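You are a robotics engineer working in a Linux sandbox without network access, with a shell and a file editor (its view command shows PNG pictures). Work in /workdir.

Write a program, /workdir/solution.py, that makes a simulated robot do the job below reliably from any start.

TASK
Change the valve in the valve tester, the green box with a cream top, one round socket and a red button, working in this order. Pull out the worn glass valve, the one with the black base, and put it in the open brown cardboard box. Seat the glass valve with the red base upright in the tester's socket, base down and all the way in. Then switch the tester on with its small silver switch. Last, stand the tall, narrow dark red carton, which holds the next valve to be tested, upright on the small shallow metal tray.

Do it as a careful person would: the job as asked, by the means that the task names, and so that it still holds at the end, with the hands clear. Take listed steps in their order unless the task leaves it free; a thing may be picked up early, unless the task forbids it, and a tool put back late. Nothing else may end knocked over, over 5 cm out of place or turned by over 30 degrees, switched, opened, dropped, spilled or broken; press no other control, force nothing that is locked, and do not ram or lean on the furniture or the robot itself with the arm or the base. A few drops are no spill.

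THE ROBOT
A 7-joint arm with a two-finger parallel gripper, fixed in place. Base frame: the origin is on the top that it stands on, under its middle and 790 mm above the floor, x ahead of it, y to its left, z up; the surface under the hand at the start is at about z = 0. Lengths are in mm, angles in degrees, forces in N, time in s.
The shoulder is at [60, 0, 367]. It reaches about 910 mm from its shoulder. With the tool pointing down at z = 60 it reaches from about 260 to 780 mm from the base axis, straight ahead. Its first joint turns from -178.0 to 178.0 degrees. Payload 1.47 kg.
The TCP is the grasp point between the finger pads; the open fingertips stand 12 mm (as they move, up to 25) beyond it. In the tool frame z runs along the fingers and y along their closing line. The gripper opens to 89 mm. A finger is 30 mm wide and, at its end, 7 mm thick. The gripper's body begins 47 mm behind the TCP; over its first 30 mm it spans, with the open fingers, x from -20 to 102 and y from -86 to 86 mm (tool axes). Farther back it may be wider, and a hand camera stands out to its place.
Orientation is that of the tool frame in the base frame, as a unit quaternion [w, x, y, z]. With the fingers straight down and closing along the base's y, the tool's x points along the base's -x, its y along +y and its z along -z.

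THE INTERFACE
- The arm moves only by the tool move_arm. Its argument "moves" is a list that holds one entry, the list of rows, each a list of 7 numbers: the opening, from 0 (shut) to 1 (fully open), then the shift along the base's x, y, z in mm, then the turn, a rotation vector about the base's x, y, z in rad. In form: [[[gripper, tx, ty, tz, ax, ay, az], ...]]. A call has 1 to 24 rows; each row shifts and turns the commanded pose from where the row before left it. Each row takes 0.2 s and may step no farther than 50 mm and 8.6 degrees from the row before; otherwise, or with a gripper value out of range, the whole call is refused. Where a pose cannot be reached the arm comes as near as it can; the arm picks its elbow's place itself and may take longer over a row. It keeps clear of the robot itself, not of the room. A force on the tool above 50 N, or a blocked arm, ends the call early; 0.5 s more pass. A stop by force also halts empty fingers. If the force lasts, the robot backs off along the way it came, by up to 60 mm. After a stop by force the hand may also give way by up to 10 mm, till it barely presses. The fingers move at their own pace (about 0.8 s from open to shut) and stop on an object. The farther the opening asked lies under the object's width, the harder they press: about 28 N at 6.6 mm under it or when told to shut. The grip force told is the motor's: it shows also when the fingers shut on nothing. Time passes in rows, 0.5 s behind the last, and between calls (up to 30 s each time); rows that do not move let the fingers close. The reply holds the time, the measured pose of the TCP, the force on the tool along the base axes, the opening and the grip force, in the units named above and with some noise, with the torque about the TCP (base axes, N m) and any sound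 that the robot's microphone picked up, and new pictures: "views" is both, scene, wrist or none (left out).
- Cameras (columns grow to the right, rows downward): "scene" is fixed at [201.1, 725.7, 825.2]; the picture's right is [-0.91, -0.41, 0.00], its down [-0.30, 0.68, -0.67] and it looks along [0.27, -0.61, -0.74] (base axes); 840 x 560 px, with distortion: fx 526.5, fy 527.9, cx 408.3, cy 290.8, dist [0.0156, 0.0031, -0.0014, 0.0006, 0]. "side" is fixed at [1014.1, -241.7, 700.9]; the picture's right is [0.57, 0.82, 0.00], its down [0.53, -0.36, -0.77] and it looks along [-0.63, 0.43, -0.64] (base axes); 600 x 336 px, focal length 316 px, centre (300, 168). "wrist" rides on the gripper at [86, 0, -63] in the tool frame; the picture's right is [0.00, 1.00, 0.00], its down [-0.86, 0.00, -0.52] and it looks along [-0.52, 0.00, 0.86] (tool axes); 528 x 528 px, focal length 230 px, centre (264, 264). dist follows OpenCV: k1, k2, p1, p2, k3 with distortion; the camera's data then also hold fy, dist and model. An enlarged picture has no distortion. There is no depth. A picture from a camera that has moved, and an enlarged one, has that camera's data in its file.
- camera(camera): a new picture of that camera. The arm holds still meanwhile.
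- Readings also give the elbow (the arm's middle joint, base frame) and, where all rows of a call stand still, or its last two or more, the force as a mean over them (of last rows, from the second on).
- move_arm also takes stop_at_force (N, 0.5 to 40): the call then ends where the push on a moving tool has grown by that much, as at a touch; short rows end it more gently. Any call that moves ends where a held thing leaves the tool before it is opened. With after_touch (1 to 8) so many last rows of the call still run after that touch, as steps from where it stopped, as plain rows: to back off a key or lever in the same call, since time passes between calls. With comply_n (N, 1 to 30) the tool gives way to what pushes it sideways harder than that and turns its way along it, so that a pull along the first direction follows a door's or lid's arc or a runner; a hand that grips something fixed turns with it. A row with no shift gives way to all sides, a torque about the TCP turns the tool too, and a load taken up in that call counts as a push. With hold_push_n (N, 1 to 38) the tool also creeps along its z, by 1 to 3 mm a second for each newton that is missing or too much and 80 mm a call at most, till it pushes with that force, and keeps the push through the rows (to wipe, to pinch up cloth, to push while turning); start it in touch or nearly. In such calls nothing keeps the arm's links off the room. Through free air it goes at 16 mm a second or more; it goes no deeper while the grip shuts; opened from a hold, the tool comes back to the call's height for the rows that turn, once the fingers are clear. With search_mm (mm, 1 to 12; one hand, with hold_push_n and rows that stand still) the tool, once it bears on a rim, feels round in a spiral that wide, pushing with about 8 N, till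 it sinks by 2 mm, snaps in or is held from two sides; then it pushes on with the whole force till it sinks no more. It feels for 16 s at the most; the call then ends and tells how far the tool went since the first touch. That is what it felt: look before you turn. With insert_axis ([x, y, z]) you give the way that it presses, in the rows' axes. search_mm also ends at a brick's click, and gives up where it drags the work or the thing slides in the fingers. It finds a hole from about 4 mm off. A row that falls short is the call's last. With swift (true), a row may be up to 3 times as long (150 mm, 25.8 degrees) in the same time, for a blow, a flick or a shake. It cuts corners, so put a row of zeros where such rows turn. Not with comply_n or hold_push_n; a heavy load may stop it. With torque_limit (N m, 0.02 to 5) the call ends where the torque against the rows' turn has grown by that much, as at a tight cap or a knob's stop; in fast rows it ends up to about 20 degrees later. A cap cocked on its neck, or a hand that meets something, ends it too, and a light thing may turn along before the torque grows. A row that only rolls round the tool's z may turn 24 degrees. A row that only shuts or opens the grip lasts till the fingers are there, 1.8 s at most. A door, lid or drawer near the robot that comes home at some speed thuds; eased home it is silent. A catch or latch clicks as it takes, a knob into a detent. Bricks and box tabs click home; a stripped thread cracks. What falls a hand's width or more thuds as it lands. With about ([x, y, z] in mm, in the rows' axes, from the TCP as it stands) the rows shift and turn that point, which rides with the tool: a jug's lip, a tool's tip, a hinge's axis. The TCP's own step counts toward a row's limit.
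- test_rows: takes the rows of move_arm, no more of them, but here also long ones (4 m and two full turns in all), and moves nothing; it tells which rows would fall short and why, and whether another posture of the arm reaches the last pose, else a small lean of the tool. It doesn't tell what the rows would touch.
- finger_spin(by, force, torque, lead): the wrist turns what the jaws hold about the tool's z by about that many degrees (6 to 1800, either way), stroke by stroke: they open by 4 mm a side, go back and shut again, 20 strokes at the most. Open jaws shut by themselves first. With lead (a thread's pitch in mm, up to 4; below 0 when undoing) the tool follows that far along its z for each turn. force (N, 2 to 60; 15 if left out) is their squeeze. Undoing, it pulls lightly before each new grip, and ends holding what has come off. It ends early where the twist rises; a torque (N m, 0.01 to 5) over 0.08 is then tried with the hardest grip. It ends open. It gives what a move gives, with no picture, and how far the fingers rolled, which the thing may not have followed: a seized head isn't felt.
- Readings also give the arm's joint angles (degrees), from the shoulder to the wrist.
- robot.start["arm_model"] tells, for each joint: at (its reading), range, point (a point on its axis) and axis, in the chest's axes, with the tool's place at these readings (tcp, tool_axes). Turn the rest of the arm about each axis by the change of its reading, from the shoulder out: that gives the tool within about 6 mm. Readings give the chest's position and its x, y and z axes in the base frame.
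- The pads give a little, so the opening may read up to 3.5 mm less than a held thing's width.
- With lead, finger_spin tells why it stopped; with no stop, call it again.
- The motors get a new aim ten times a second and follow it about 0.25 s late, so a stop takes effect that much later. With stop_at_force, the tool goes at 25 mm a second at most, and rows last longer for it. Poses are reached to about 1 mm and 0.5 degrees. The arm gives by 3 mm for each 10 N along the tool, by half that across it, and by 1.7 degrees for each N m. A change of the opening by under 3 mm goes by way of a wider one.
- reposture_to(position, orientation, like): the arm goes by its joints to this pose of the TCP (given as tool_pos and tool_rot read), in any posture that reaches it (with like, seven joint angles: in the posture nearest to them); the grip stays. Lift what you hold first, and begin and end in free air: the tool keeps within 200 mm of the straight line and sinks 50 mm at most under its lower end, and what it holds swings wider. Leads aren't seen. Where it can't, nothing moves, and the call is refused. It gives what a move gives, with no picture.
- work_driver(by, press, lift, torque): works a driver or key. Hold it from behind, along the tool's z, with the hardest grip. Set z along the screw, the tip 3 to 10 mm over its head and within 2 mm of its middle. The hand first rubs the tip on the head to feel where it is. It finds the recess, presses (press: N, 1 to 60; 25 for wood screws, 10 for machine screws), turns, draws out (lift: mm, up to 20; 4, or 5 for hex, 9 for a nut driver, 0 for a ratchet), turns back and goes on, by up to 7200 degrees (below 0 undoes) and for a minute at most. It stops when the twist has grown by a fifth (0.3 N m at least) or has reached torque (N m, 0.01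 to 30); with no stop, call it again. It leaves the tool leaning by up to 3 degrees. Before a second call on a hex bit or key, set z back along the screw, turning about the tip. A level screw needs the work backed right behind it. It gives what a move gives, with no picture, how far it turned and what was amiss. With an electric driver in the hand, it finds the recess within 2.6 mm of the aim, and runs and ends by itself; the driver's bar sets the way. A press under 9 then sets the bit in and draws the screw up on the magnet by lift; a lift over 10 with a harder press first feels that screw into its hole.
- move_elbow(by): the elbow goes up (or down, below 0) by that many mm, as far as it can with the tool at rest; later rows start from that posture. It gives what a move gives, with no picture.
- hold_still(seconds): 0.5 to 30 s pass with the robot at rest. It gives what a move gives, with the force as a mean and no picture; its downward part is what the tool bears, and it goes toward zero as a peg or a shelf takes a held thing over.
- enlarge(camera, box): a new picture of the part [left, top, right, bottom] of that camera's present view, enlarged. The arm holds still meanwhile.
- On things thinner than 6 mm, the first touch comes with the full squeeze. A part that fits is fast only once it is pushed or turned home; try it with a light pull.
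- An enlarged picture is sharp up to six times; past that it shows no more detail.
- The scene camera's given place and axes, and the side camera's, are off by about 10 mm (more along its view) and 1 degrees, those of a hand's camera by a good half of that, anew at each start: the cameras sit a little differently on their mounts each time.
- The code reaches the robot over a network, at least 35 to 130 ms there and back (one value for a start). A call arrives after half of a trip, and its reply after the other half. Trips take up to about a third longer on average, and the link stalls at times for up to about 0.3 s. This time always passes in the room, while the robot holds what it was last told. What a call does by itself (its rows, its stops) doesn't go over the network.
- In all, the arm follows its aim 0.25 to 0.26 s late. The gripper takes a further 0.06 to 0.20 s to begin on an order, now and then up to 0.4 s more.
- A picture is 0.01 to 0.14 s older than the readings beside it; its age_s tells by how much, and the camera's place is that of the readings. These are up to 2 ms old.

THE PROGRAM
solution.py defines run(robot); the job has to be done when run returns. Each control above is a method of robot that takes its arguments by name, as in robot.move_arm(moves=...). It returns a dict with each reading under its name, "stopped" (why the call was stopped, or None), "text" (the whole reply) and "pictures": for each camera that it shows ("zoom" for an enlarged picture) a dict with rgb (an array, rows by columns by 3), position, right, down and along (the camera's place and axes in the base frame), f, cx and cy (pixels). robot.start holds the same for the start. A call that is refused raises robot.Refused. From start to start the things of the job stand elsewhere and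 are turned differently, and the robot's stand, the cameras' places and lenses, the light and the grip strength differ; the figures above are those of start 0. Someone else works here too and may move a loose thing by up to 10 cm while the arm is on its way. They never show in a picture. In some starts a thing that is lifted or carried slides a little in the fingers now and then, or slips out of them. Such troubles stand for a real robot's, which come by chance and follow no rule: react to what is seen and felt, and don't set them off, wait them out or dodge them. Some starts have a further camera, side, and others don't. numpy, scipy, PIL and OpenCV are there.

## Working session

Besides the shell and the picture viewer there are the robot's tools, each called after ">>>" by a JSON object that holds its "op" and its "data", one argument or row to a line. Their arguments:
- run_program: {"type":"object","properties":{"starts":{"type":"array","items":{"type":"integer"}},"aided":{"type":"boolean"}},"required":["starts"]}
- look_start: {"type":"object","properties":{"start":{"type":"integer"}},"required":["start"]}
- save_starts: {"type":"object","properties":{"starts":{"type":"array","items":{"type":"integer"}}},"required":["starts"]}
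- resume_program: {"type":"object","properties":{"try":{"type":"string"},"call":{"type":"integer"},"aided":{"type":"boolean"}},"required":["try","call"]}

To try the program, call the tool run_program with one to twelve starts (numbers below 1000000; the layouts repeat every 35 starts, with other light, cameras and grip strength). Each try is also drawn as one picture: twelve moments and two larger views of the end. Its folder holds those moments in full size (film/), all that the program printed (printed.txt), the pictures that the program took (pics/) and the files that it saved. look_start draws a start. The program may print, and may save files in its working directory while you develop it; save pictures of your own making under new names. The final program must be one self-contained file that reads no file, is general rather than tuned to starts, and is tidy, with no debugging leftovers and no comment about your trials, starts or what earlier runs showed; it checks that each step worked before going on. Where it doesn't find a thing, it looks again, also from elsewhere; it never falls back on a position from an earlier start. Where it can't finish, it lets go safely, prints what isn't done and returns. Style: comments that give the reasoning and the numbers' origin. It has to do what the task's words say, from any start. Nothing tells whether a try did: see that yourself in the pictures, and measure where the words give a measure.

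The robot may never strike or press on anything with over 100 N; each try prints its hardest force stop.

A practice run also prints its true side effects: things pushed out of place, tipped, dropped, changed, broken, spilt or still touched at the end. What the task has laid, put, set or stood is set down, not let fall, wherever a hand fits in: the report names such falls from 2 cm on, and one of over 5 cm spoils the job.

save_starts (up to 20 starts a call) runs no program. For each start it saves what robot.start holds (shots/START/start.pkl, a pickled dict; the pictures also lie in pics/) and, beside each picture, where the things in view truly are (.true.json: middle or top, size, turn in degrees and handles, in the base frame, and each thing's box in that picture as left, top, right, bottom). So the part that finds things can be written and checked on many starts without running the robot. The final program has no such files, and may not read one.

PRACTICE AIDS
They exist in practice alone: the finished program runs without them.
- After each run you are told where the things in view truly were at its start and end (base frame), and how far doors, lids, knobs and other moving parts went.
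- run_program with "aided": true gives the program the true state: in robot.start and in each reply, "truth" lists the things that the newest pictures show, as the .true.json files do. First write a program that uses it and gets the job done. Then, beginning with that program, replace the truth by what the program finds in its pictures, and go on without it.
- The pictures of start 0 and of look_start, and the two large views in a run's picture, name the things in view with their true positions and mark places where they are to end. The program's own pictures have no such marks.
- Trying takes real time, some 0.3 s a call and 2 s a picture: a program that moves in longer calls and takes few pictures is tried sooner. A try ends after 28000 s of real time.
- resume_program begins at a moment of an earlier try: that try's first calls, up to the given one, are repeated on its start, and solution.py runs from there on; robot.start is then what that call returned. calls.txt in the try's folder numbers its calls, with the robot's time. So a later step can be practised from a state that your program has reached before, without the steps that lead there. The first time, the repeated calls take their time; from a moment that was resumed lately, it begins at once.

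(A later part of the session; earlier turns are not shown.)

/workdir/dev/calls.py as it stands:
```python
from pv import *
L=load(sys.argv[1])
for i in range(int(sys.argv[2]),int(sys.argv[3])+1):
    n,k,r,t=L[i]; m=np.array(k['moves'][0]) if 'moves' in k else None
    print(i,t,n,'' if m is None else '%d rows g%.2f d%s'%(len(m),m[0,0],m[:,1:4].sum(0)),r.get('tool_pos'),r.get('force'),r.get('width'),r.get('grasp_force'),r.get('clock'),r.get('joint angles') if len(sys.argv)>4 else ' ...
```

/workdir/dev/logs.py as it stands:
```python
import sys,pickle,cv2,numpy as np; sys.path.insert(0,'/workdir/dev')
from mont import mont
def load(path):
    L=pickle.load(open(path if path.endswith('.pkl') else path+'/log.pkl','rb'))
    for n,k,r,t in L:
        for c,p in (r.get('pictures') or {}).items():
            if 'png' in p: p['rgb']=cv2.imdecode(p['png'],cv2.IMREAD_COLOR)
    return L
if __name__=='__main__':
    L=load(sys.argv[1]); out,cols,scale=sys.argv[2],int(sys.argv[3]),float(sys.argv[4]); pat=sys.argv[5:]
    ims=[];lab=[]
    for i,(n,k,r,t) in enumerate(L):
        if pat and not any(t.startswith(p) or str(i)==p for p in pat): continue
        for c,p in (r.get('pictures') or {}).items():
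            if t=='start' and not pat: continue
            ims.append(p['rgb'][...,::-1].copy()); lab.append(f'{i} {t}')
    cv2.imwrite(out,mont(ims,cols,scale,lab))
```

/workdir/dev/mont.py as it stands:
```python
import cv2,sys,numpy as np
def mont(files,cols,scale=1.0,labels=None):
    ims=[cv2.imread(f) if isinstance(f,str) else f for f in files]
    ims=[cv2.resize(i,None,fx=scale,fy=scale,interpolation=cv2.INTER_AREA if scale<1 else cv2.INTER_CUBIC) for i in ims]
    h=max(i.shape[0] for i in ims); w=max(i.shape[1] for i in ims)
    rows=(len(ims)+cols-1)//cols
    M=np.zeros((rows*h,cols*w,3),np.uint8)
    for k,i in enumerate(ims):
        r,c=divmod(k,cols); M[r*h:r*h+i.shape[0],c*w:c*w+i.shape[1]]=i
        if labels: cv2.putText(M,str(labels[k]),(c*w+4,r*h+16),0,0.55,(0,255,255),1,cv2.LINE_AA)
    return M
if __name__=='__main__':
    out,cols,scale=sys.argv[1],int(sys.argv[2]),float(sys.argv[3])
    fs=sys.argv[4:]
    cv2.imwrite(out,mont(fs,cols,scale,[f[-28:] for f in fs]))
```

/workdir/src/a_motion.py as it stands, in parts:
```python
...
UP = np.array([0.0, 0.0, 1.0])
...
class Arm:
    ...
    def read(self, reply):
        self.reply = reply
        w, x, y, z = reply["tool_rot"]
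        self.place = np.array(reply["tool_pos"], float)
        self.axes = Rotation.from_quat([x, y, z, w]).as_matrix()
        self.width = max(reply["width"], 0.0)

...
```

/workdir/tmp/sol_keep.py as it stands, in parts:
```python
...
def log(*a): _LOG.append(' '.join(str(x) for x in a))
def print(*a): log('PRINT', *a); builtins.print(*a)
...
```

```bash
cd /workdir; grep -n -A40 "switch_on" runs/020_start11/trace.txt | grep -v " fit " | cut -c1-200; python3 - <<'E'
import pickle
L=pickle.load(open('/workdir/runs/020_start11/log.pkl','rb'))
for i,(n,k,r,t) in enumerate(L):
    if i>80 and r.get('pictures'):
        print(i,t,[x['now'] for x in r.get('truth',[]) if x['name']=='valve tester power switch'],[(x['centre'],x['tilt']) for x in r.get('truth',[]) if x['name']=='boxed power valve'])
E
grep -v " fit " runs/020_start157/trace.txt | sed -n '/switch_on/,$p' | cut -c1-200
```

```text
42:[83-95 t199 c1.5] switch_on(0) -> False 
43-[96-95 t199 c0.0] back_off() -> None 
45-[97-97 t202 c0.1] confirm(Tester) -> [-0.3 -0.3  0. ] 
46-    STOP 103 stopped in row 11: the force on the tool changed by as much as was asked; the commanded po [749.2, 62.3, 99.3] [-0.8, 0.2, 2.0] 0.0
47-      display 0.52
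48:[96-107 t222 c0.2] switch_on(1) -> True 
49-[108-107 t222 c0.2] plan_take(Carton[558.4  74.9   0. ] y30 t0, Tray[665.6 129.9   0. ] y127 t0) -> (3.95, [558.4  74.9  67.  -60.4   0. ]) 
51-[109-109 t226 c0.1] confirm(Carton) -> [0.1 0.4 0. ] 
53-[115-115 t235 c0.1] confirm(Carton) -> [-0.2  0.4  0. ] 
54-[108-119 t240 c0.2] take(Carton, [558.4  74.9  67.  -60.4   0. ]) -> None 
55-PRINT Trying again: the dark red carton slipped out of the fingers
56-[123-125 t251 c0.0] back_off() -> None 
58-[136-135 t272 c1.0] recognise(Carton, Plan) -> Carton[565.4 102.3   0. ] y49 t0 err[ 0.4  0.3 -0.5] tt0 
59-[136-135 t272 c0.4] plan_take(Carton[565.4 102.3   0. ] y49 t0, Tray[665.6 129.9   0. ] y127 t0) -> (9.33, [565.4 102.3  67.  139.5  28. ]) 
61-[137-137 t285 c0.1] confirm(Carton) -> [-0.  -0.1  0. ] 
63-[142-142 t293 c0.1] confirm(Carton) -> [ 0.3 -0.3  0. ] 
64-[136-147 t300 c0.2] take(Carton, [565.4 102.3  67.  139.5  28. ]) -> None 
66-[150-150 t307 c0.1] confirm(Tray) -> [ 0.6 -0.2  0. ] 
67-      grip first 0.70 best 0.70 Carton[665.2 130.   90.7] y132 t1 err[-0.5  0.6 -1.8] tt0
68-[151-151 t308 c1.6] check_grip() -> None Carton[665.2 129.8  92.5] y132 t0 err[ 0.1 -0.2 -0. ] tt0
69-    STOP 155 stopped in row 4: the force on the tool changed by as much as was asked; the commanded pos [666.2, 130.8, 65.7] [-0.7, 0.3, 0.4] 38.1
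70-[153-156 t319 c0.0] lower([666.3 129.6  69.1 -47.9  28.1], Tray[666.2 129.7   0. ] y127 t0) -> True [-0.4  0.4 -3.2] gap 29
72-[159-159 t323 c0.1] confirm(Carton) -> [ 1.1 -0.7  0. ] 
73-[148-159 t323 c2.1] put(Tray[665.6 129.9   0. ] y127 t0) -> True 
74-[160-161 t325 c0.0] back_off() -> None 
75-PRINT All steps are done.
76-real 716 clock 325
82 confirm_RedValve [-0.0] [([559.0, 75.0, 48.0], 0)]
84 confirm_Tester [-0.0] [([559.0, 75.0, 48.0], 0)]
95 look_at [0.1] [([559.0, 75.0, 48.0], 0)]
97 confirm_Tester [0.1] [([559.0, 75.0, 48.0], 0)]
107 look_at [0.1] [([559.0, 75.0, 48.0], 0)]
109 confirm_Carton [0.1] [([559.0, 75.0, 48.0], 0)]
115 confirm_Carton [0.1] [([559.0, 75.0, 48.0], 0)]
127 look_at [0.1] [([565.0, 102.0, 48.0], 0)]
129 look_at [0.1] [([565.0, 102.0, 48.0], 0)]
131 look_at [0.1] [([565.0, 102.0, 48.0], 0)]
133 look_at [0.1] [([565.0, 102.0, 48.0], 0)]
135 look_at [0.1] [([565.0, 102.0, 48.0], 0)]
137 confirm_Carton [0.1] [([565.0, 102.0, 48.0], 0)]
142 confirm_Carton [0.1] [([565.0, 102.0, 48.0], 0)]
150 confirm_Tray [0.1] [([665.0, 130.0, 140.0], 0)]
151 check_grip [0.1] [([665.0, 130.0, 140.0], 0)]
159 confirm_Carton [0.1] [([667.0, 129.0, 50.0], 0)]
[80-90 t198 c1.9] switch_on(0) -> False 
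[91-90 t198 c0.0] back_off() -> None 
[92-92 t202 c0.1] confirm(Tester) -> [ 0.  -0.3  0. ] 
      display 0.96
[91-103 t222 c0.2] switch_on(1) -> True 
[104-103 t222 c0.3] plan_take(Carton[630.5  61.2   0. ] y54 t0, Tray[689.5 161.4   0. ] y138 t0) -> (3.36, [630.5  61.2  67.  -35.9   0. ]) 
[105-105 t225 c0.1] confirm(Carton) -> [0.1 0.3 0. ] 
[110-110 t233 c0.1] confirm(Carton) -> ! 
[104-110 t233 c0.3] take(Carton, [630.5  61.2  67.  -35.9   0. ]) -> ! 
PRINT Trying again: the dark red carton is no longer where it was
[111-112 t236 c0.0] back_off() -> None 
[123-122 t250 c1.0] recognise(Carton, Plan) -> Carton[631.   61.2   0. ] y54 t0 err[-0.   0.2 -0.5] tt0 
[123-122 t250 c0.3] plan_take(Carton[631.   61.2   0. ] y54 t0, Tray[689.5 161.4   0. ] y138 t0) -> (4.77, [631.   61.2  67.  144.3  10. ]) 
[124-124 t263 c0.1] confirm(Carton) -> [-0.6 -0.4  0. ] 
[123-126 t265 c0.1] take(Carton, [631.   61.2  67.  144.3  10. ]) -> ! 
PRINT Trying again: the arm falls short of its aim
[127-128 t268 c0.0] back_off() -> None 
[129-128 t268 c0.4] plan_take(Carton[630.4  60.8   0. ] y54 t0, Tray[689.5 161.4   0. ] y138 t0) -> (4.76, [630.4  60.8  67.  144.   10. ]) 
[133-133 t285 c0.1] confirm(Carton) -> [0.2 0.  0. ] 
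[140-140 t294 c0.1] confirm(Carton) -> [ 0.4 -0.1  0. ] 
[129-145 t301 c0.3] take(Carton, [630.4  60.8  67.  144.   10. ]) -> None 
PRINT Trying again: the dark red carton slipped out of the fingers
[149-151 t312 c0.0] back_off() -> None 
[162-161 t328 c1.4] recognise(Carton, Plan) -> Carton[663.2  86.3   0. ] y-1 t0 err[ 0.2  0.3 -0.5] tt0 
[162-161 t328 c0.8] plan_take(Carton[663.2  86.3   0. ] y-1 t0, Tray[689.5 161.4   0. ] y138 t0) -> (29.24, [663.2  86.3  85.   -0.5  20. ]) 
[163-163 t337 c0.1] confirm(Carton) -> [-0.4  0.2  0. ] 
[168-168 t345 c0.1] confirm(Carton) -> ! 
[162-168 t345 c0.2] take(Carton, [663.2  86.3  85.   -0.5  20. ]) -> ! 
PRINT Trying again: the dark red carton is no longer where it was
[169-170 t348 c0.0] back_off() -> None 
[181-180 t361 c1.2] recognise(Carton, Plan) -> Carton[663.2  86.4   0. ] y89 t0 err[ 0.2  0.4 -0.5] tt0 
[181-180 t361 c0.8] plan_take(Carton[663.2  86.4   0. ] y89 t0, Tray[689.5 161.4   0. ] y138 t0) -> (31.09, [663.2  86.4  76.   89.   28. ]) 
[182-182 t373 c0.1] confirm(Carton) -> [-0.2 -0.2  0. ] 
[187-187 t380 c0.1] confirm(Carton) -> [0. 0. 0.] 
[181-192 t387 c0.3] take(Carton, [663.2  86.4  76.   89.   28. ]) -> None 
[194-194 t390 c0.1] confirm(Tray) -> [ 0.7 -0.4  0. ] 
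      grip first 0.66 best 0.79 Carton[690.8 163.7 103.3] y-136 t4 err[-1.7 -0.9  9.7] tt0
[195-195 t392 c2.0] check_grip() -> None Carton[690.8 163.7 103.3] y-136 t4 err[-1.7 -0.9  9.7] tt0
    STOP 200 stopped in row 2: the force on the tool changed by as much as was asked; the commanded pos [692.3, 162.2, 80.0] [0.2, 0.2, 0.3] 38.0
[197-201 t403 c0.0] lower([692.6 162.6  68.6  44.3  23.6], Tray[690.2 161.1   0. ] y137 t0) -> False [-0.4 -0.2 11.4] gap 27
      grip first 0.82 best 0.82 Carton[689.8 159.9  89.1] y-136 t1 err[-0.2 -0.5  7.6] tt4
[203-203 t405 c3.2] check_grip() -> None Carton[690.3 160.4  91.2] y-136 t0 err[-0.5 -0.8  9.7] tt4
    STOP 207 stopped in row 2: the force on the tool changed by as much as was asked; the commanded pos [691.8, 163.3, 79.7] [-0.1, 0.5, -0.7] 38.0
[205-208 t416 c0.0] lower([692.6 162.6  68.6  44.3  23.6], Tray[690.2 161.1   0. ] y137 t0) -> False [-0.8  0.7 11.1] gap 27
      grip first 0.75 best 0.76 Carton[689.  159.5 107.1] y-136 t7 err[ 1.4  2.8 29.2] tt2
[210-210 t419 c1.3] check_grip() -> None Carton[689.  159.5 107.1] y-136 t7 err[ 1.4  2.8 29.2] tt2
    STOP 212 stopped in row 7: the force on the tool changed by as much as was asked; the commanded pos [690.8, 158.3, 84.1] [-0.3, 0.1, 0.4] 38.0
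[212-213 t428 c0.0] lower([690.5 159.9  53.3 -45.7  30.8], Tray[690.2 161.1   0. ] y137 t0) -> False [ 0.3 -1.6 30.8] gap 13
      grip first 0.50 best 0.84 Carton[692.5 158.3  96.1] y134 t3 err[-1.   1.9 33.6] tt6
[215-215 t430 c2.3] check_grip() -> None Carton[692.5 158.3  96.1] y134 t3 err[-1.   1.9 33.6] tt6
    STOP 217 stopped in row 7: the force on the tool changed by as much as was asked; the commanded pos [687.1, 164.7, 83.8] [0.2, -0.1, 1.1] 38.0
[217-218 t438 c0.0] lower([687.5 163.6  48.7 -45.7  28.6], Tray[690.2 161.1   0. ] y137 t0) -> False [-0.4  1.  35.1] gap 8
      grip first 0.74 best 0.83 Carton[688.4 162.7  90.6] y134 t1 err[-0.3  0.3 33.1] tt3
[220-220 t441 c1.2] check_grip() -> None Carton[688.5 162.5  91.7] y134 t0 err[-0.4  0.4 34.2] tt3
    STOP 222 stopped in row 7: the force on the tool changed by as much as was asked; the commanded pos [691.5, 163.1, 83.6] [-0.6, 1.0, 0.9] 38.0
[222-223 t447 c0.0] lower([691.8 163.6  48.7 -45.7  28.6], Tray[690.2 161.1   0. ] y137 t0) -> False [-0.2 -0.7 34.9] gap 8
      grip first 0.83 best 0.83 Carton[692.  163.4  91.1] y134 t0 err[-0.9  0.2 33.6] tt3
[225-225 t450 c1.4] check_grip() -> None Carton[692.1 163.2  91.7] y134 t0 err[-0.8  0.1 34.2] tt3
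    STOP 227 stopped in row 7: the force on the tool changed by as much as was asked; the commanded pos [688.0, 159.5, 83.6] [0.2, -0.1, 0.8] 38.0
[227-228 t457 c0.0] lower([687.5 159.4  48.7 -45.7  28.6], Tray[690.2 161.1   0. ] y137 t0) -> False [ 0.6 -0.6 34.9] gap 8
      grip first 0.74 best 0.77 Carton[689.9 156.3  68.1] y134 t8 err[-1.4  2.  10.2] tt4
[230-230 t459 c1.9] check_grip() -> None Carton[689.9 156.3  68.1] y134 t8 err[-1.4  2.  10.2] tt4
    STOP 233 stopped in row 2: the force on the tool changed by as much as was asked; the commanded pos [698.6, 168.1, 83.9] [0.5, 0.1, -0.3] 38.0
[232-234 t470 c0.0] lower([697.5 167.7  71.5  44.3  21.1], Tray[690.2 161.1   0. ] y137 t0) -> False [ 1.   0.4 12.4] gap 29
      grip first 0.57 best 0.84 Carton[690.2 162.8  78.5] y-136 t4 err[-0.5 -0.2 -2.1] tt4
[236-236 t473 c2.0] check_grip() -> None Carton[690.2 162.8  78.5] y-136 t4 err[-0.5 -0.2 -2.1] tt4
    STOP 242 stopped in row 4: the force on the tool changed by as much as was asked; the commanded pos [688.8, 157.7, 82.9] [0.3, 0.0, 0.2] 38.0
[238-243 t486 c0.0] lower([687.6 157.9  85.   44.3  24.8], Tray[690.2 161.1   0. ] y137 t0) -> True [ 1.3 -0.2 -2.1] gap 36
[246-246 t490 c0.1] confirm(Carton) -> [1.6 0.  0. ] 
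[193-246 t490 c16.5] put(Tray[689.5 161.4   0. ] y138 t0) -> True 
[247-248 t492 c0.0] back_off() -> None 
PRINT All steps are done.
real 1028 clock 492
```

View /workdir/runs/020_start11/film.png

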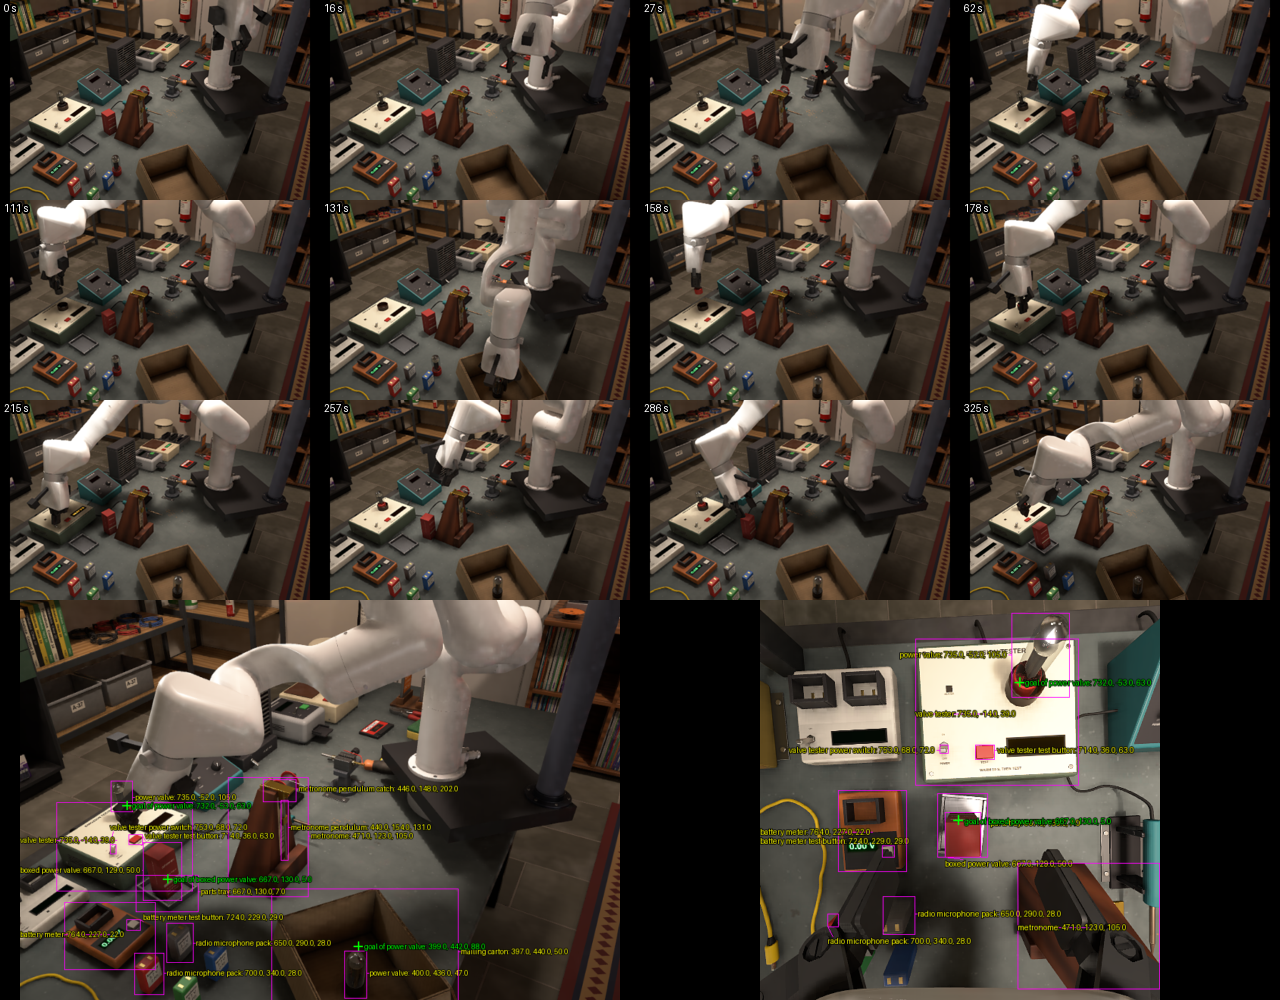

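```bash
cd /workdir; cat > dev/t_sw.py <<'E'
import glob,pickle,numpy as np,re,sys
back=np.array([np.cos(np.radians(-45)),np.sin(np.radians(-45)),0]); right=np.array([-.7071,-.7071,0])
from scipy.spatial.transform import Rotation as R
for d in sorted(sum((glob.glob('/workdir/runs/'+p) for p in sys.argv[1:]),[])):
    try: L=pickle.load(open(d+'/log.pkl','rb'))
    except Exception as e: continue
    tr=open(d+'/trace.txt').read(); disp=re.findall(r'display (\S+)',tr)
    sw=[t for n,k,r,_ in L for t in r.get('truth',[]) if t['name']=='valve tester power switch']
    piv=np.array(sw[0]['pivot']) if sw else np.array([756.6,64,60.])
    out=[]
    for i,(n,k,r,t) in enumerate(L):
        if t=='switch_on' and k.get('stop_at_force',0) in (5,6,7,8,12):
            w,x,y,z=r['tool_rot']; A=R.from_quat([x,y,z,w]).as_matrix(); tip=np.array(r['tool_pos'])+25*A[:,2]-piv
            out.append('%s%d[%.1f %.1f %.1f F%.1f]'%('S' if r.get('stopped') else '-',k['stop_at_force'],tip@back,tip@right,tip[2],np.array(r['force'])@back))
    print(d.split('/')[-1],' '.join(out),disp,'p%.0f'%np.degrees(np.arcsin(A[:,2]@back)))
E
python3 dev/t_sw.py '01[2-9]_*' '020_*' | cut -c1-200
```

```text
012_start35 -12[-6.2 -0.7 16.0 F1.0] S5[-6.9 0.5 12.7 F-0.9] ['1.19'] p-0
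012_start36 -12[-7.2 0.4 16.3 F0.5] -5[-2.9 0.7 15.3 F0.7] ['1.17'] p-0
012_start39 -12[-7.3 -1.0 16.4 F0.1] S5[-3.0 -0.9 15.6 F-0.7] ['1.24'] p-0
012_start51 -12[-7.6 0.2 12.8 F1.1] S5[-6.3 -0.9 13.1 F-0.1] ['1.04'] p-0
012_start52  [] p-0
012_start53 -12[-8.0 0.7 12.8 F-0.5] S5[-7.0 0.1 12.4 F-0.7] ['1.20'] p-0
012_start54 -12[-9.5 0.7 12.5 F-0.8] S5[-7.0 -0.6 12.8 F-0.8] ['1.07'] p-0
012_start74 -12[-6.9 -0.8 16.2 F2.1] S5[-6.1 -0.4 13.2 F-1.3] ['1.08'] p0
012_start85 -12[-6.5 0.1 16.2 F0.1] S5[-5.2 0.4 15.1 F-1.9] ['0.95'] p0
012_start86 -12[-6.5 -1.0 15.8 F0.8] S5[-6.1 -0.2 13.2 F0.5] ['1.14'] p-0
013_start0 -12[-7.0 -1.0 16.2 F0.2] -5[-3.3 -1.2 15.4 F-1.1] ['1.01'] p0
013_start1  [] p0
013_start11 -12[-9.0 0.0 16.2 F0.6] -5[-5.1 0.7 15.1 F0.4] ['1.11'] p-0
013_start13 -12[-7.3 -0.3 16.3 F0.9] -5[-3.1 -0.5 15.3 F-1.5] ['1.31'] p-0
013_start17  [] p-0
013_start18 -12[-6.1 0.5 15.7 F1.3] S5[-2.6 0.3 15.2 F-0.1] -12[-7.1 -0.0 16.0 F1.1] S6[-2.8 -0.2 15.4 F-1.1] ['0.19', '1.42'] p0
013_start5  [] p0
013_start9 -12[-7.6 -0.8 15.5 F0.6] S5[-4.9 -0.6 15.0 F0.4] ['1.21'] p0
014_start71 -12[-7.7 -1.3 16.1 F1.4] S5[-4.8 -0.6 15.4 F-1.5] ['1.41'] p0
014_start73  [] p0
014_start76 -12[-7.8 -0.5 16.2 F1.4] S5[-4.9 0.2 15.2 F-2.3] -12[-6.4 -0.2 16.2 F0.6] S6[-4.5 0.8 15.1 F-1.3] ['0.19', '0.64'] p-0
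014_start77 -12[-8.3 -0.6 16.1 F-0.6] -5[-3.9 -0.6 15.0 F-0.9] ['1.25'] p0
014_start79 -12[-8.6 -1.2 13.0 F0.2] S5[-6.7 -1.5 13.1 F-0.6] ['1.05'] p0
014_start82 -12[-8.3 1.2 13.1 F-0.4] S5[-7.0 0.9 12.4 F0.8] ['1.03'] p0
014_start87 -12[-8.2 -0.2 15.8 F0.8] S5[-6.4 0.3 13.4 F-1.1] ['1.01'] p0
014_start89 -12[-7.6 -1.2 16.4 F0.9] -5[-2.8 -1.1 15.3 F-1.6] ['1.00'] p1
015_start0 -12[-7.4 0.5 16.1 F1.1] S5[-5.1 1.4 15.2 F-0.4] ['1.27'] p0
015_start1 -12[-9.7 -0.8 12.0 F-0.1] S5[-7.3 -0.3 11.9 F-1.1] ['1.60'] p0
015_start11 -12[-8.3 -1.5 16.3 F1.4] S5[-7.2 0.3 12.6 F-1.1] ['1.12'] p-0
015_start13 -12[-6.9 -0.6 16.2 F0.4] S5[-3.8 -0.3 15.1 F-0.4] ['1.21'] p-0
015_start19 -12[-8.7 -0.3 12.6 F-0.5] S5[-7.3 -1.0 12.3 F-1.3] ['1.36'] p0
015_start5  [] p0
015_start53 -12[-9.1 0.2 12.2 F-0.1] S5[-7.2 -0.2 12.4 F-0.4] ['1.36'] p-0
015_start9  [] p-0
016_start105 -12[-7.3 -0.4 16.5 F0.9] -5[-2.4 -0.3 15.3 F1.1] ['1.21'] p0
016_start108 -12[-8.4 -0.7 16.1 F1.1] S5[-4.4 -0.3 15.1 F-1.9] -12[-8.3 0.3 15.7 F1.3] S6[-6.4 1.6 13.9 F-0.8] ['0.12', '1.15'] p-0
016_start109 -12[-7.8 -1.0 16.2 F1.0] S5[-4.5 0.2 15.1 F-0.9] -12[-7.4 -0.4 16.6 F-0.1] -6[-1.6 -0.0 15.3 F0.9] ['0.18', '1.09'] p0
016_start115 -12[-9.6 1.3 13.1 F0.2] S5[-6.7 1.0 13.7 F-0.9] ['0.92'] p-0
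016_start44 -12[-8.1 -0.8 16.2 F0.7] -5[-3.3 0.2 15.1 F-0.0] ['1.38'] p0
016_start46 -12[-6.7 -0.5 15.7 F1.7] S5[-4.4 -0.2 15.0 F0.2] ['1.02'] p0
017_start105 -12[-8.0 -0.3 16.3 F-0.6] -5[-3.9 -0.0 15.1 F-1.4] ['1.09'] p0
017_start11 -12[-7.4 -0.3 16.0 F1.0] S5[-3.8 -0.2 15.1 F-0.1] ['1.03'] p0
017_start13 -12[-10.1 -0.5 12.0 F-0.1] S5[-6.9 -0.3 13.5 F-0.7] ['1.26'] p0
017_start46 -12[-7.8 1.1 15.7 F1.1] S5[-5.8 1.2 15.0 F-1.2] ['1.09'] p-0
017_start5 -12[-7.8 -1.0 16.4 F0.6] -5[-4.4 -0.8 15.3 F-0.2] ['1.36'] p0
017_start53 -12[-6.9 0.3 15.8 F0.6] S5[-6.4 0.8 13.7 F-0.8] ['1.36'] p-0
019_start11 -12[-6.6 -0.1 16.1 F0.6] -5[-3.6 0.6 15.0 F0.1] ['1.04'] p0
019_start140 -12[-9.8 -0.2 12.6 F-0.4] S5[-7.2 -0.8 12.1 F-0.5] ['1.10'] p-0
019_start151 -12[-6.8 0.2 16.5 F0.8] -5[-4.3 0.9 15.1 F-0.4] ['1.10'] p0
019_start46 -12[-7.3 -0.0 16.2 F0.6] -5[-3.3 0.2 15.3 F-2.3] ['1.09'] p-0
019_start48 -12[-7.2 0.5 15.9 F-0.6] S5[-3.7 0.6 15.0 F-0.8] ['1.18'] p0
019_start81 -12[-6.5 -0.4 15.8 F1.8] S5[-4.4 -0.2 15.3 F0.7] ['1.13'] p-0
020_start11 -12[-6.8 -1.2 16.2 F0.2] S5[-4.5 -0.6 15.4 F-0.6] -12[-6.5 -0.1 15.8 F1.1] S6[-4.3 0.2 15.2 F-0.7] ['0.42', '0.52'] p-0
020_start140 -12[-8.7 0.2 16.5 F0.6] -5[-3.1 0.8 15.1 F0.2] ['1.13'] p0
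020_start143 -12[-7.3 -0.4 16.0 F1.1] S5[-5.0 -0.2 15.4 F-1.1] ['1.38'] p0
020_start147 -12[-8.9 -0.1 13.2 F0.2] S5[-6.7 1.1 12.9 F-0.4] ['0.97'] p-0
020_start150 -12[-9.7 -0.2 16.5 F0.4] -5[-2.6 -0.2 15.4 F1.4] ['1.23'] p0
020_start154 -12[-7.9 -0.1 16.3 F0.2] -5[-2.7 -0.4 15.3 F-1.3] ['1.37'] p-0
020_start157 -12[-7.4 -0.8 16.0 F1.3] S5[-4.2 0.1 15.1 F-0.8] -12[-9.5 -0.3 16.6 F0.8] -6[-3.9 -0.4 15.1 F0.4] ['0.11', '0.96'] p-0
020_start81 -12[-7.2 -1.6 16.3 F0.1] S5[-6.6 0.1 13.3 F-1.6] ['1.13'] p-0
```

```bash
cd /workdir; python3 dev/calls.py runs/020_start11 84 107 | cut -c1-190; python3 - <<'E'
import sys; sys.path.insert(0,'/workdir/dev')
from logs import *
L=load('/workdir/runs/020_start11'); M=load('/workdir/runs/020_start157')
ims=[L[i][2]['pictures']['wrist']['rgb'][...,::-1].copy() for i in (95,107)]+[M[i][2]['pictures']['wrist']['rgb'][...,::-1].copy() for i in (90,103)]
cv2.imwrite('/workdir/tmp/m.png',np.hstack(ims))
print([t for t in L[95][2]['truth'] if 'power switch' in t['name'] and 'valve' in t['name']])
E
```

```text
84 confirm_Tester move_arm 2 rows g0.54 d[0. 0. 0.] [729.2, 81.8, 168.1] [0.1, 0.3, 0.1] 47.7 0.0 179.2  
85 switch_on move_arm 1 rows g0.00 d[0. 0. 0.] [729.2, 81.8, 168.1] [0.6, 0.7, 0.0] 0.0 21.2 180.7  
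86 switch_on move_arm 8 rows g0.00 d[ -0.5   0.3 -70. ] [727.4, 81.6, 97.9] [-0.2, -0.3, -0.3] 0.0 20.9 184.2  
87 switch_on move_arm 2 rows g0.00 d[ 2.1  0.9 -0.8] [730.0, 82.8, 96.8] [0.2, 0.6, -0.5] 0.0 21.0 185.2  
88 switch_on move_arm 2 rows g0.00 d[-0.5 -0.3  0.3] [729.0, 82.9, 96.8] [-0.4, -0.4, 0.8] 0.0 20.5 186.2  
89 switch_on move_arm 2 rows g0.00 d[ 0.5 -0.4  0.3] [729.3, 82.3, 97.1] [-0.4, -0.3, -0.7] 0.0 21.4 187.3  
90 switch_on move_arm 6 rows g0.00 d[ 16.2 -16.3   0. ] [748.4, 65.0, 100.3] [0.3, 0.0, 2.8] 0.0 21.4 189.1  
91 switch_on move_arm 10 rows g0.00 d[ 4.2 -4.2  0. ] [749.7, 62.9, 99.5] [-0.5, 0.4, 2.3] 0.0 21.5 191.7  stopped in row 10: the force on the tool
92 switch_on move_arm 7 rows g0.00 d[-20.2  19.6  67.6] [728.5, 82.2, 164.1] [-0.2, -0.9, -0.7] 0.0 21.2 193.7  
93 switch_on move_arm 1 rows g1.00 d[0. 0. 0.] [728.7, 82.2, 164.6] [0.0, 0.7, 0.3] 88.5 0.2 195.5  
94 look_at move_arm 9 rows g1.00 d[-121.4  -98.7   32.9] [607.5, -16.0, 197.7] [-0.4, 0.4, 1.2] 88.5 0.2 198.0  
95 look_at move_arm 2 rows g1.00 d[0. 0. 0.] [607.8, -16.0, 197.6] [0.2, 0.1, -0.8] 88.5 0.0 199.0  
96 switch_on move_arm 9 rows g1.00 d[121.5  98.7 -32.9] [729.8, 81.8, 164.9] [0.0, -0.5, 0.3] 88.5 0.3 201.5  
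97 confirm_Tester move_arm 2 rows g1.00 d[0. 0. 0.] [729.6, 81.8, 164.8] [-0.6, 0.8, 0.3] 88.5 0.2 202.5  
98 switch_on move_arm 1 rows g0.00 d[0. 0. 0.] [729.6, 81.8, 164.7] [0.6, -0.3, 0.7] 0.0 23.1 204.4  
99 switch_on move_arm 8 rows g0.00 d[ -0.3  -0.3 -70. ] [730.1, 82.3, 94.7] [0.7, 0.7, -0.8] 0.0 22.3 207.8  
100 switch_on move_arm 2 rows g0.00 d[-0.8 -0.1  2.4] [729.1, 82.8, 97.0] [-1.0, 0.1, -0.7] 0.0 22.9 208.9  
101 switch_on move_arm 2 rows g0.00 d[ 0.2 -0.6  0.1] [729.0, 81.7, 96.8] [0.1, 0.0, 0.2] 0.0 22.9 209.9  
102 switch_on move_arm 6 rows g0.00 d[ 16.2 -16.3   0. ] [747.8, 64.0, 99.9] [1.9, 0.4, 2.9] 0.0 22.8 211.7  
103 switch_on move_arm 12 rows g0.00 d[ 4.9 -5.   0. ] [749.2, 62.3, 99.3] [-0.8, 0.2, 2.0] 0.0 22.8 214.6  stopped in row 11: the force on the tool
104 switch_on move_arm 7 rows g0.00 d[-19.9  19.9  67.8] [728.4, 81.3, 164.1] [-0.3, -0.7, -0.3] 0.0 22.9 216.6  
105 switch_on move_arm 1 rows g1.00 d[0. 0. 0.] [728.9, 82.0, 164.5] [0.1, 0.3, 0.0] 89.0 0.1 218.2  
106 look_at move_arm 9 rows g1.00 d[-121.7  -98.1   32.9] [608.1, -16.4, 198.0] [0.4, -0.1, -0.4] 89.0 0.0 220.7  
107 look_at move_arm 2 rows g1.00 d[0. 0. 0.] [608.1, -16.3, 197.8] [0.1, -0.4, -0.2] 89.0 0.0 221.7  
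[{'name': 'valve tester power switch', 'centre': [753.0, 68.0, 72.0], 'handles': [[751.0, 70.0, 77.0]], 'moves': 'turns', 'axis': [0.71, 0.71, 0.0], 'pivot': [757.0, 64.0, 60.0], 'now': 0.1, 'shut_open': [0.0, 50.0]}]
```

View /workdir/tmp/m.png

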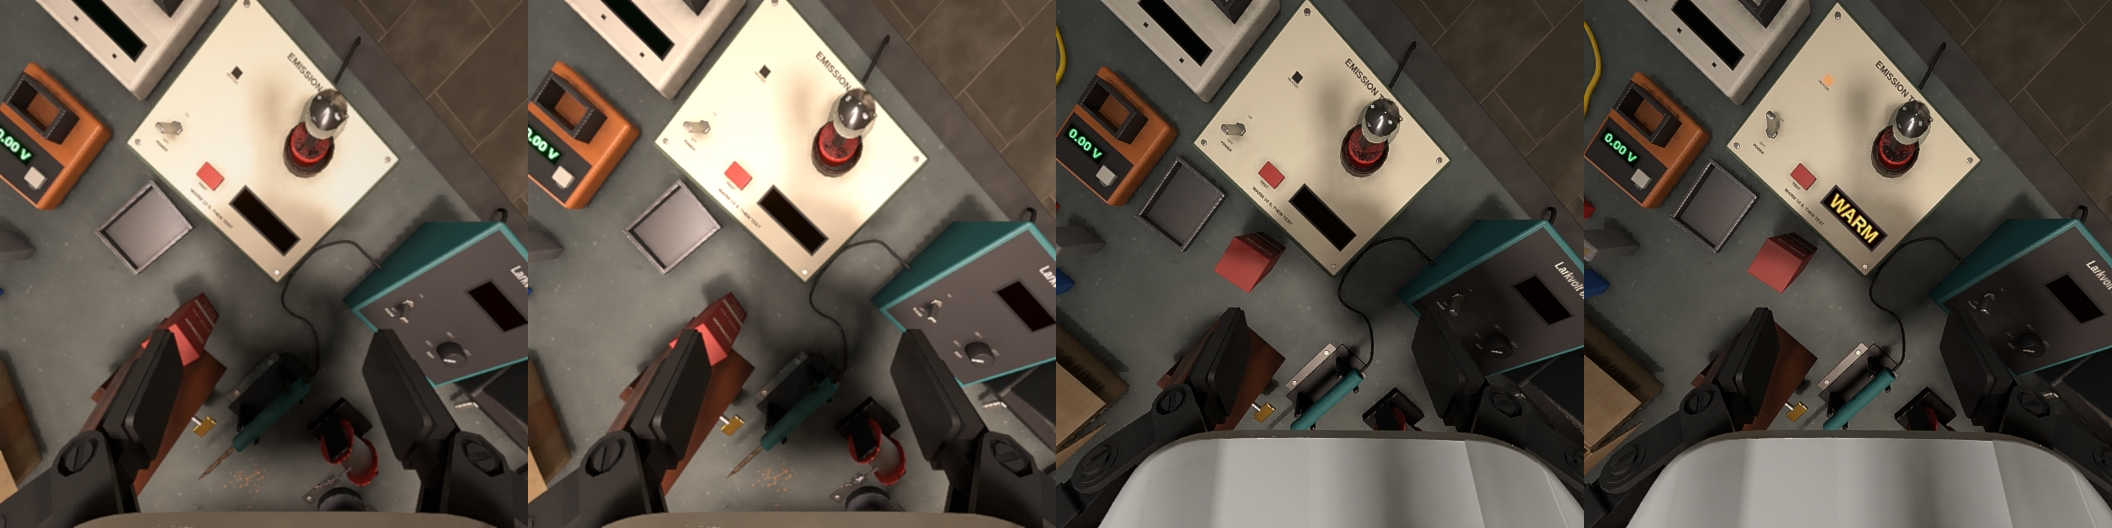

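```bash
cd /workdir; cat > solution.py <<'E'
import numpy as np
from scipy.spatial.transform import Rotation as R
back=np.array([.7071,-.7071,0]); UP=np.array([0,0,1.]); piv=np.array([756.6,64,60.])
def run(robot):
    def go(d,n=1,tag='',**k):
        r=robot.move_arm(moves=[[[0,*(np.array(d)/n),0,0,0]]*n],**k); s=r['stopped']
        r=robot.move_arm(moves=[[[0]*7]*3],views='wrist')
        w,x,y,z=r['tool_rot']; A=R.from_quat([x,y,z,w]).as_matrix(); tip=np.array(r['tool_pos'])+25*A[:,2]-piv
        print(tag,'tip %.1f %.1f F %.1f %.1f'%(tip@back,tip[2],np.array(r['force'])@back,r['force'][2]),[t['now'] for t in r['truth'] if t['name']=='valve tester power switch'],'STOP' if s else '')
        return s
    go(9*back,3)
    for i in range(11):
        if go(2*back,2,'push',stop_at_force=6): break
    for i in range(6): go(-2*back,1,'back')
E
```

```text
(no output)
```

>>> {"op": "resume_program", "data": {
  "try": "020_start11",
  "call": 89,
  "aided": true
}}

```text
start 11: the program ran to its end; ended at 225 s after 36 calls; force stops 0; side effects: none; picture: runs/021_start11/film.png
truly, at the start (base frame, mm): power valve middle [732.0, -53.0, 105.0], turned -45.0 degrees; mailing carton middle [397.0, 440.0, 50.0], turned -83.0 degrees; power valve middle [565.0, 297.0, 41.0], turned -151.0 degrees; valve tester socket top [732.0, -53.0, 63.0], turned -135.0 degrees; valve tester power switch middle [753.0, 68.0, 72.0], turned to -0.0 degrees (shut 0.0, open 50.0); boxed power valve middle [559.0, 75.0, 48.0], turned -60.0 degrees; parts tray middle [667.0, 130.0, 7.0], turned -53.0 degrees; metronome pendulum catch middle [446.0, 148.0, 202.0], turned to -0.0 degrees (shut 0.0, open 70.0); metronome pendulum middle [440.0, 154.0,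 131.0], turned to 0.0 degrees (shut -28.0, open 28.0)
truly, at the end (base frame, mm): power valve middle [399.0, 435.0, 47.0], turned 46.0 degrees; mailing carton middle [397.0, 440.0, 50.0], turned -83.0 degrees; power valve middle [734.0, -53.0, 105.0], turned 148.0 degrees; valve tester socket top [732.0, -53.0, 63.0], turned -135.0 degrees; valve tester power switch middle [761.0, 60.0, 72.0], turned to 50.0 degrees (shut 0.0, open 50.0); boxed power valve middle [559.0, 75.0, 48.0], turned -60.0 degrees; parts tray middle [667.0, 130.0, 7.0], turned -53.0 degrees; valve tester test button middle [714.0, 36.0, 63.0], slid to -0.0 (shut 0.0, open 2.0); valve tester middle [735.0, -14.0, 39.0], turned -135.0 degrees; battery meter test button middle [724.0, 229.0, 29.0], slid to -0.0 (shut 0.0, open 2.0); battery meter middle [764.0, 227.0, 22.0], turned -135.0 degrees; pack charger middle [898.0, 121.0, 24.0], turned -135.0 degrees; pack charger power switch middle [907.0, 182.0, 42.0], turned to -0.0 degrees (shut 0.0, open 50.0); valve tester cord middle [831.0, -100.0, 9.0]; soldering iron cord middle [581.0, -77.0, 11.0]; radio microphone pack middle [650.0, 290.0, 28.0], turned -135.0 degrees
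truly, parts that move: valve tester power switch turns from 0 (shut) to 50 (open) degrees: -0 at the start, -0 to 50 on the way, 50 at the end; metronome pendulum catch turns from 0 (shut) to 70 (open) degrees: -0 at the start, -0 to -0 on the way, -0 at the end; metronome pendulum turns from -28 (shut) to 28 (open) degrees: 0 at the start, 0 to 0 on the way, 0 at the end; metronome winding key turns from 0 (shut) to 360 (open) degrees: -0 at the start, -0 to -0 on the way, -0 at the end; soldering station power switch turns from 0 (shut) to 50 (open) degrees: -0 at the start, -0 to -0 on the way, -0 at the end; soldering station heat knob turns from 0 (shut) to 270 (open) degrees: 0 at the start, 0 to 0 on the way, 0 at the end; valve tester test button slides from 0 (shut) to 2 (open) mm: -0 at the start, -0 to -0 on the way, -0 at the end; battery meter test button slides from 0 (shut) to 2 (open) mm: -0 at the start, -0 to -0 on the way, -0 at the end
 tip -23.2 13.8 F -1.5 0.1 [0.6] 
push tip -20.8 14.8 F -0.8 1.6 [3.1] 
push tip -19.5 15.4 F -1.0 2.8 [7.2] 
push tip -16.4 15.8 F -0.7 3.9 [14.3] 
push tip -14.1 16.1 F -1.2 3.0 [19.3] 
push tip -11.8 16.5 F -1.1 3.7 [24.5] 
push tip -8.9 16.3 F -0.1 2.3 [32.0] 
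push tip -7.3 16.5 F 0.2 4.5 [35.6] 
push tip -6.4 14.4 F 0.4 -0.8 [49.3] 
push tip -5.6 14.8 F -3.3 -0.2 [50.0] 
push tip -5.6 14.8 F -7.0 2.5 [50.0] 
push tip -5.5 14.9 F -8.7 3.6 [50.0] 
back tip -5.5 14.9 F -7.3 4.2 [50.0] 
back tip -5.5 14.9 F -3.8 2.0 [50.0] 
back tip -7.4 13.5 F 0.2 0.7 [50.0] 
back tip -8.8 13.6 F -0.5 0.1 [50.0] 
back tip -11.2 13.4 F 0.5 -0.5 [50.0] 
back tip -13.2 13.7 F -0.4 0.1 [50.0]
```

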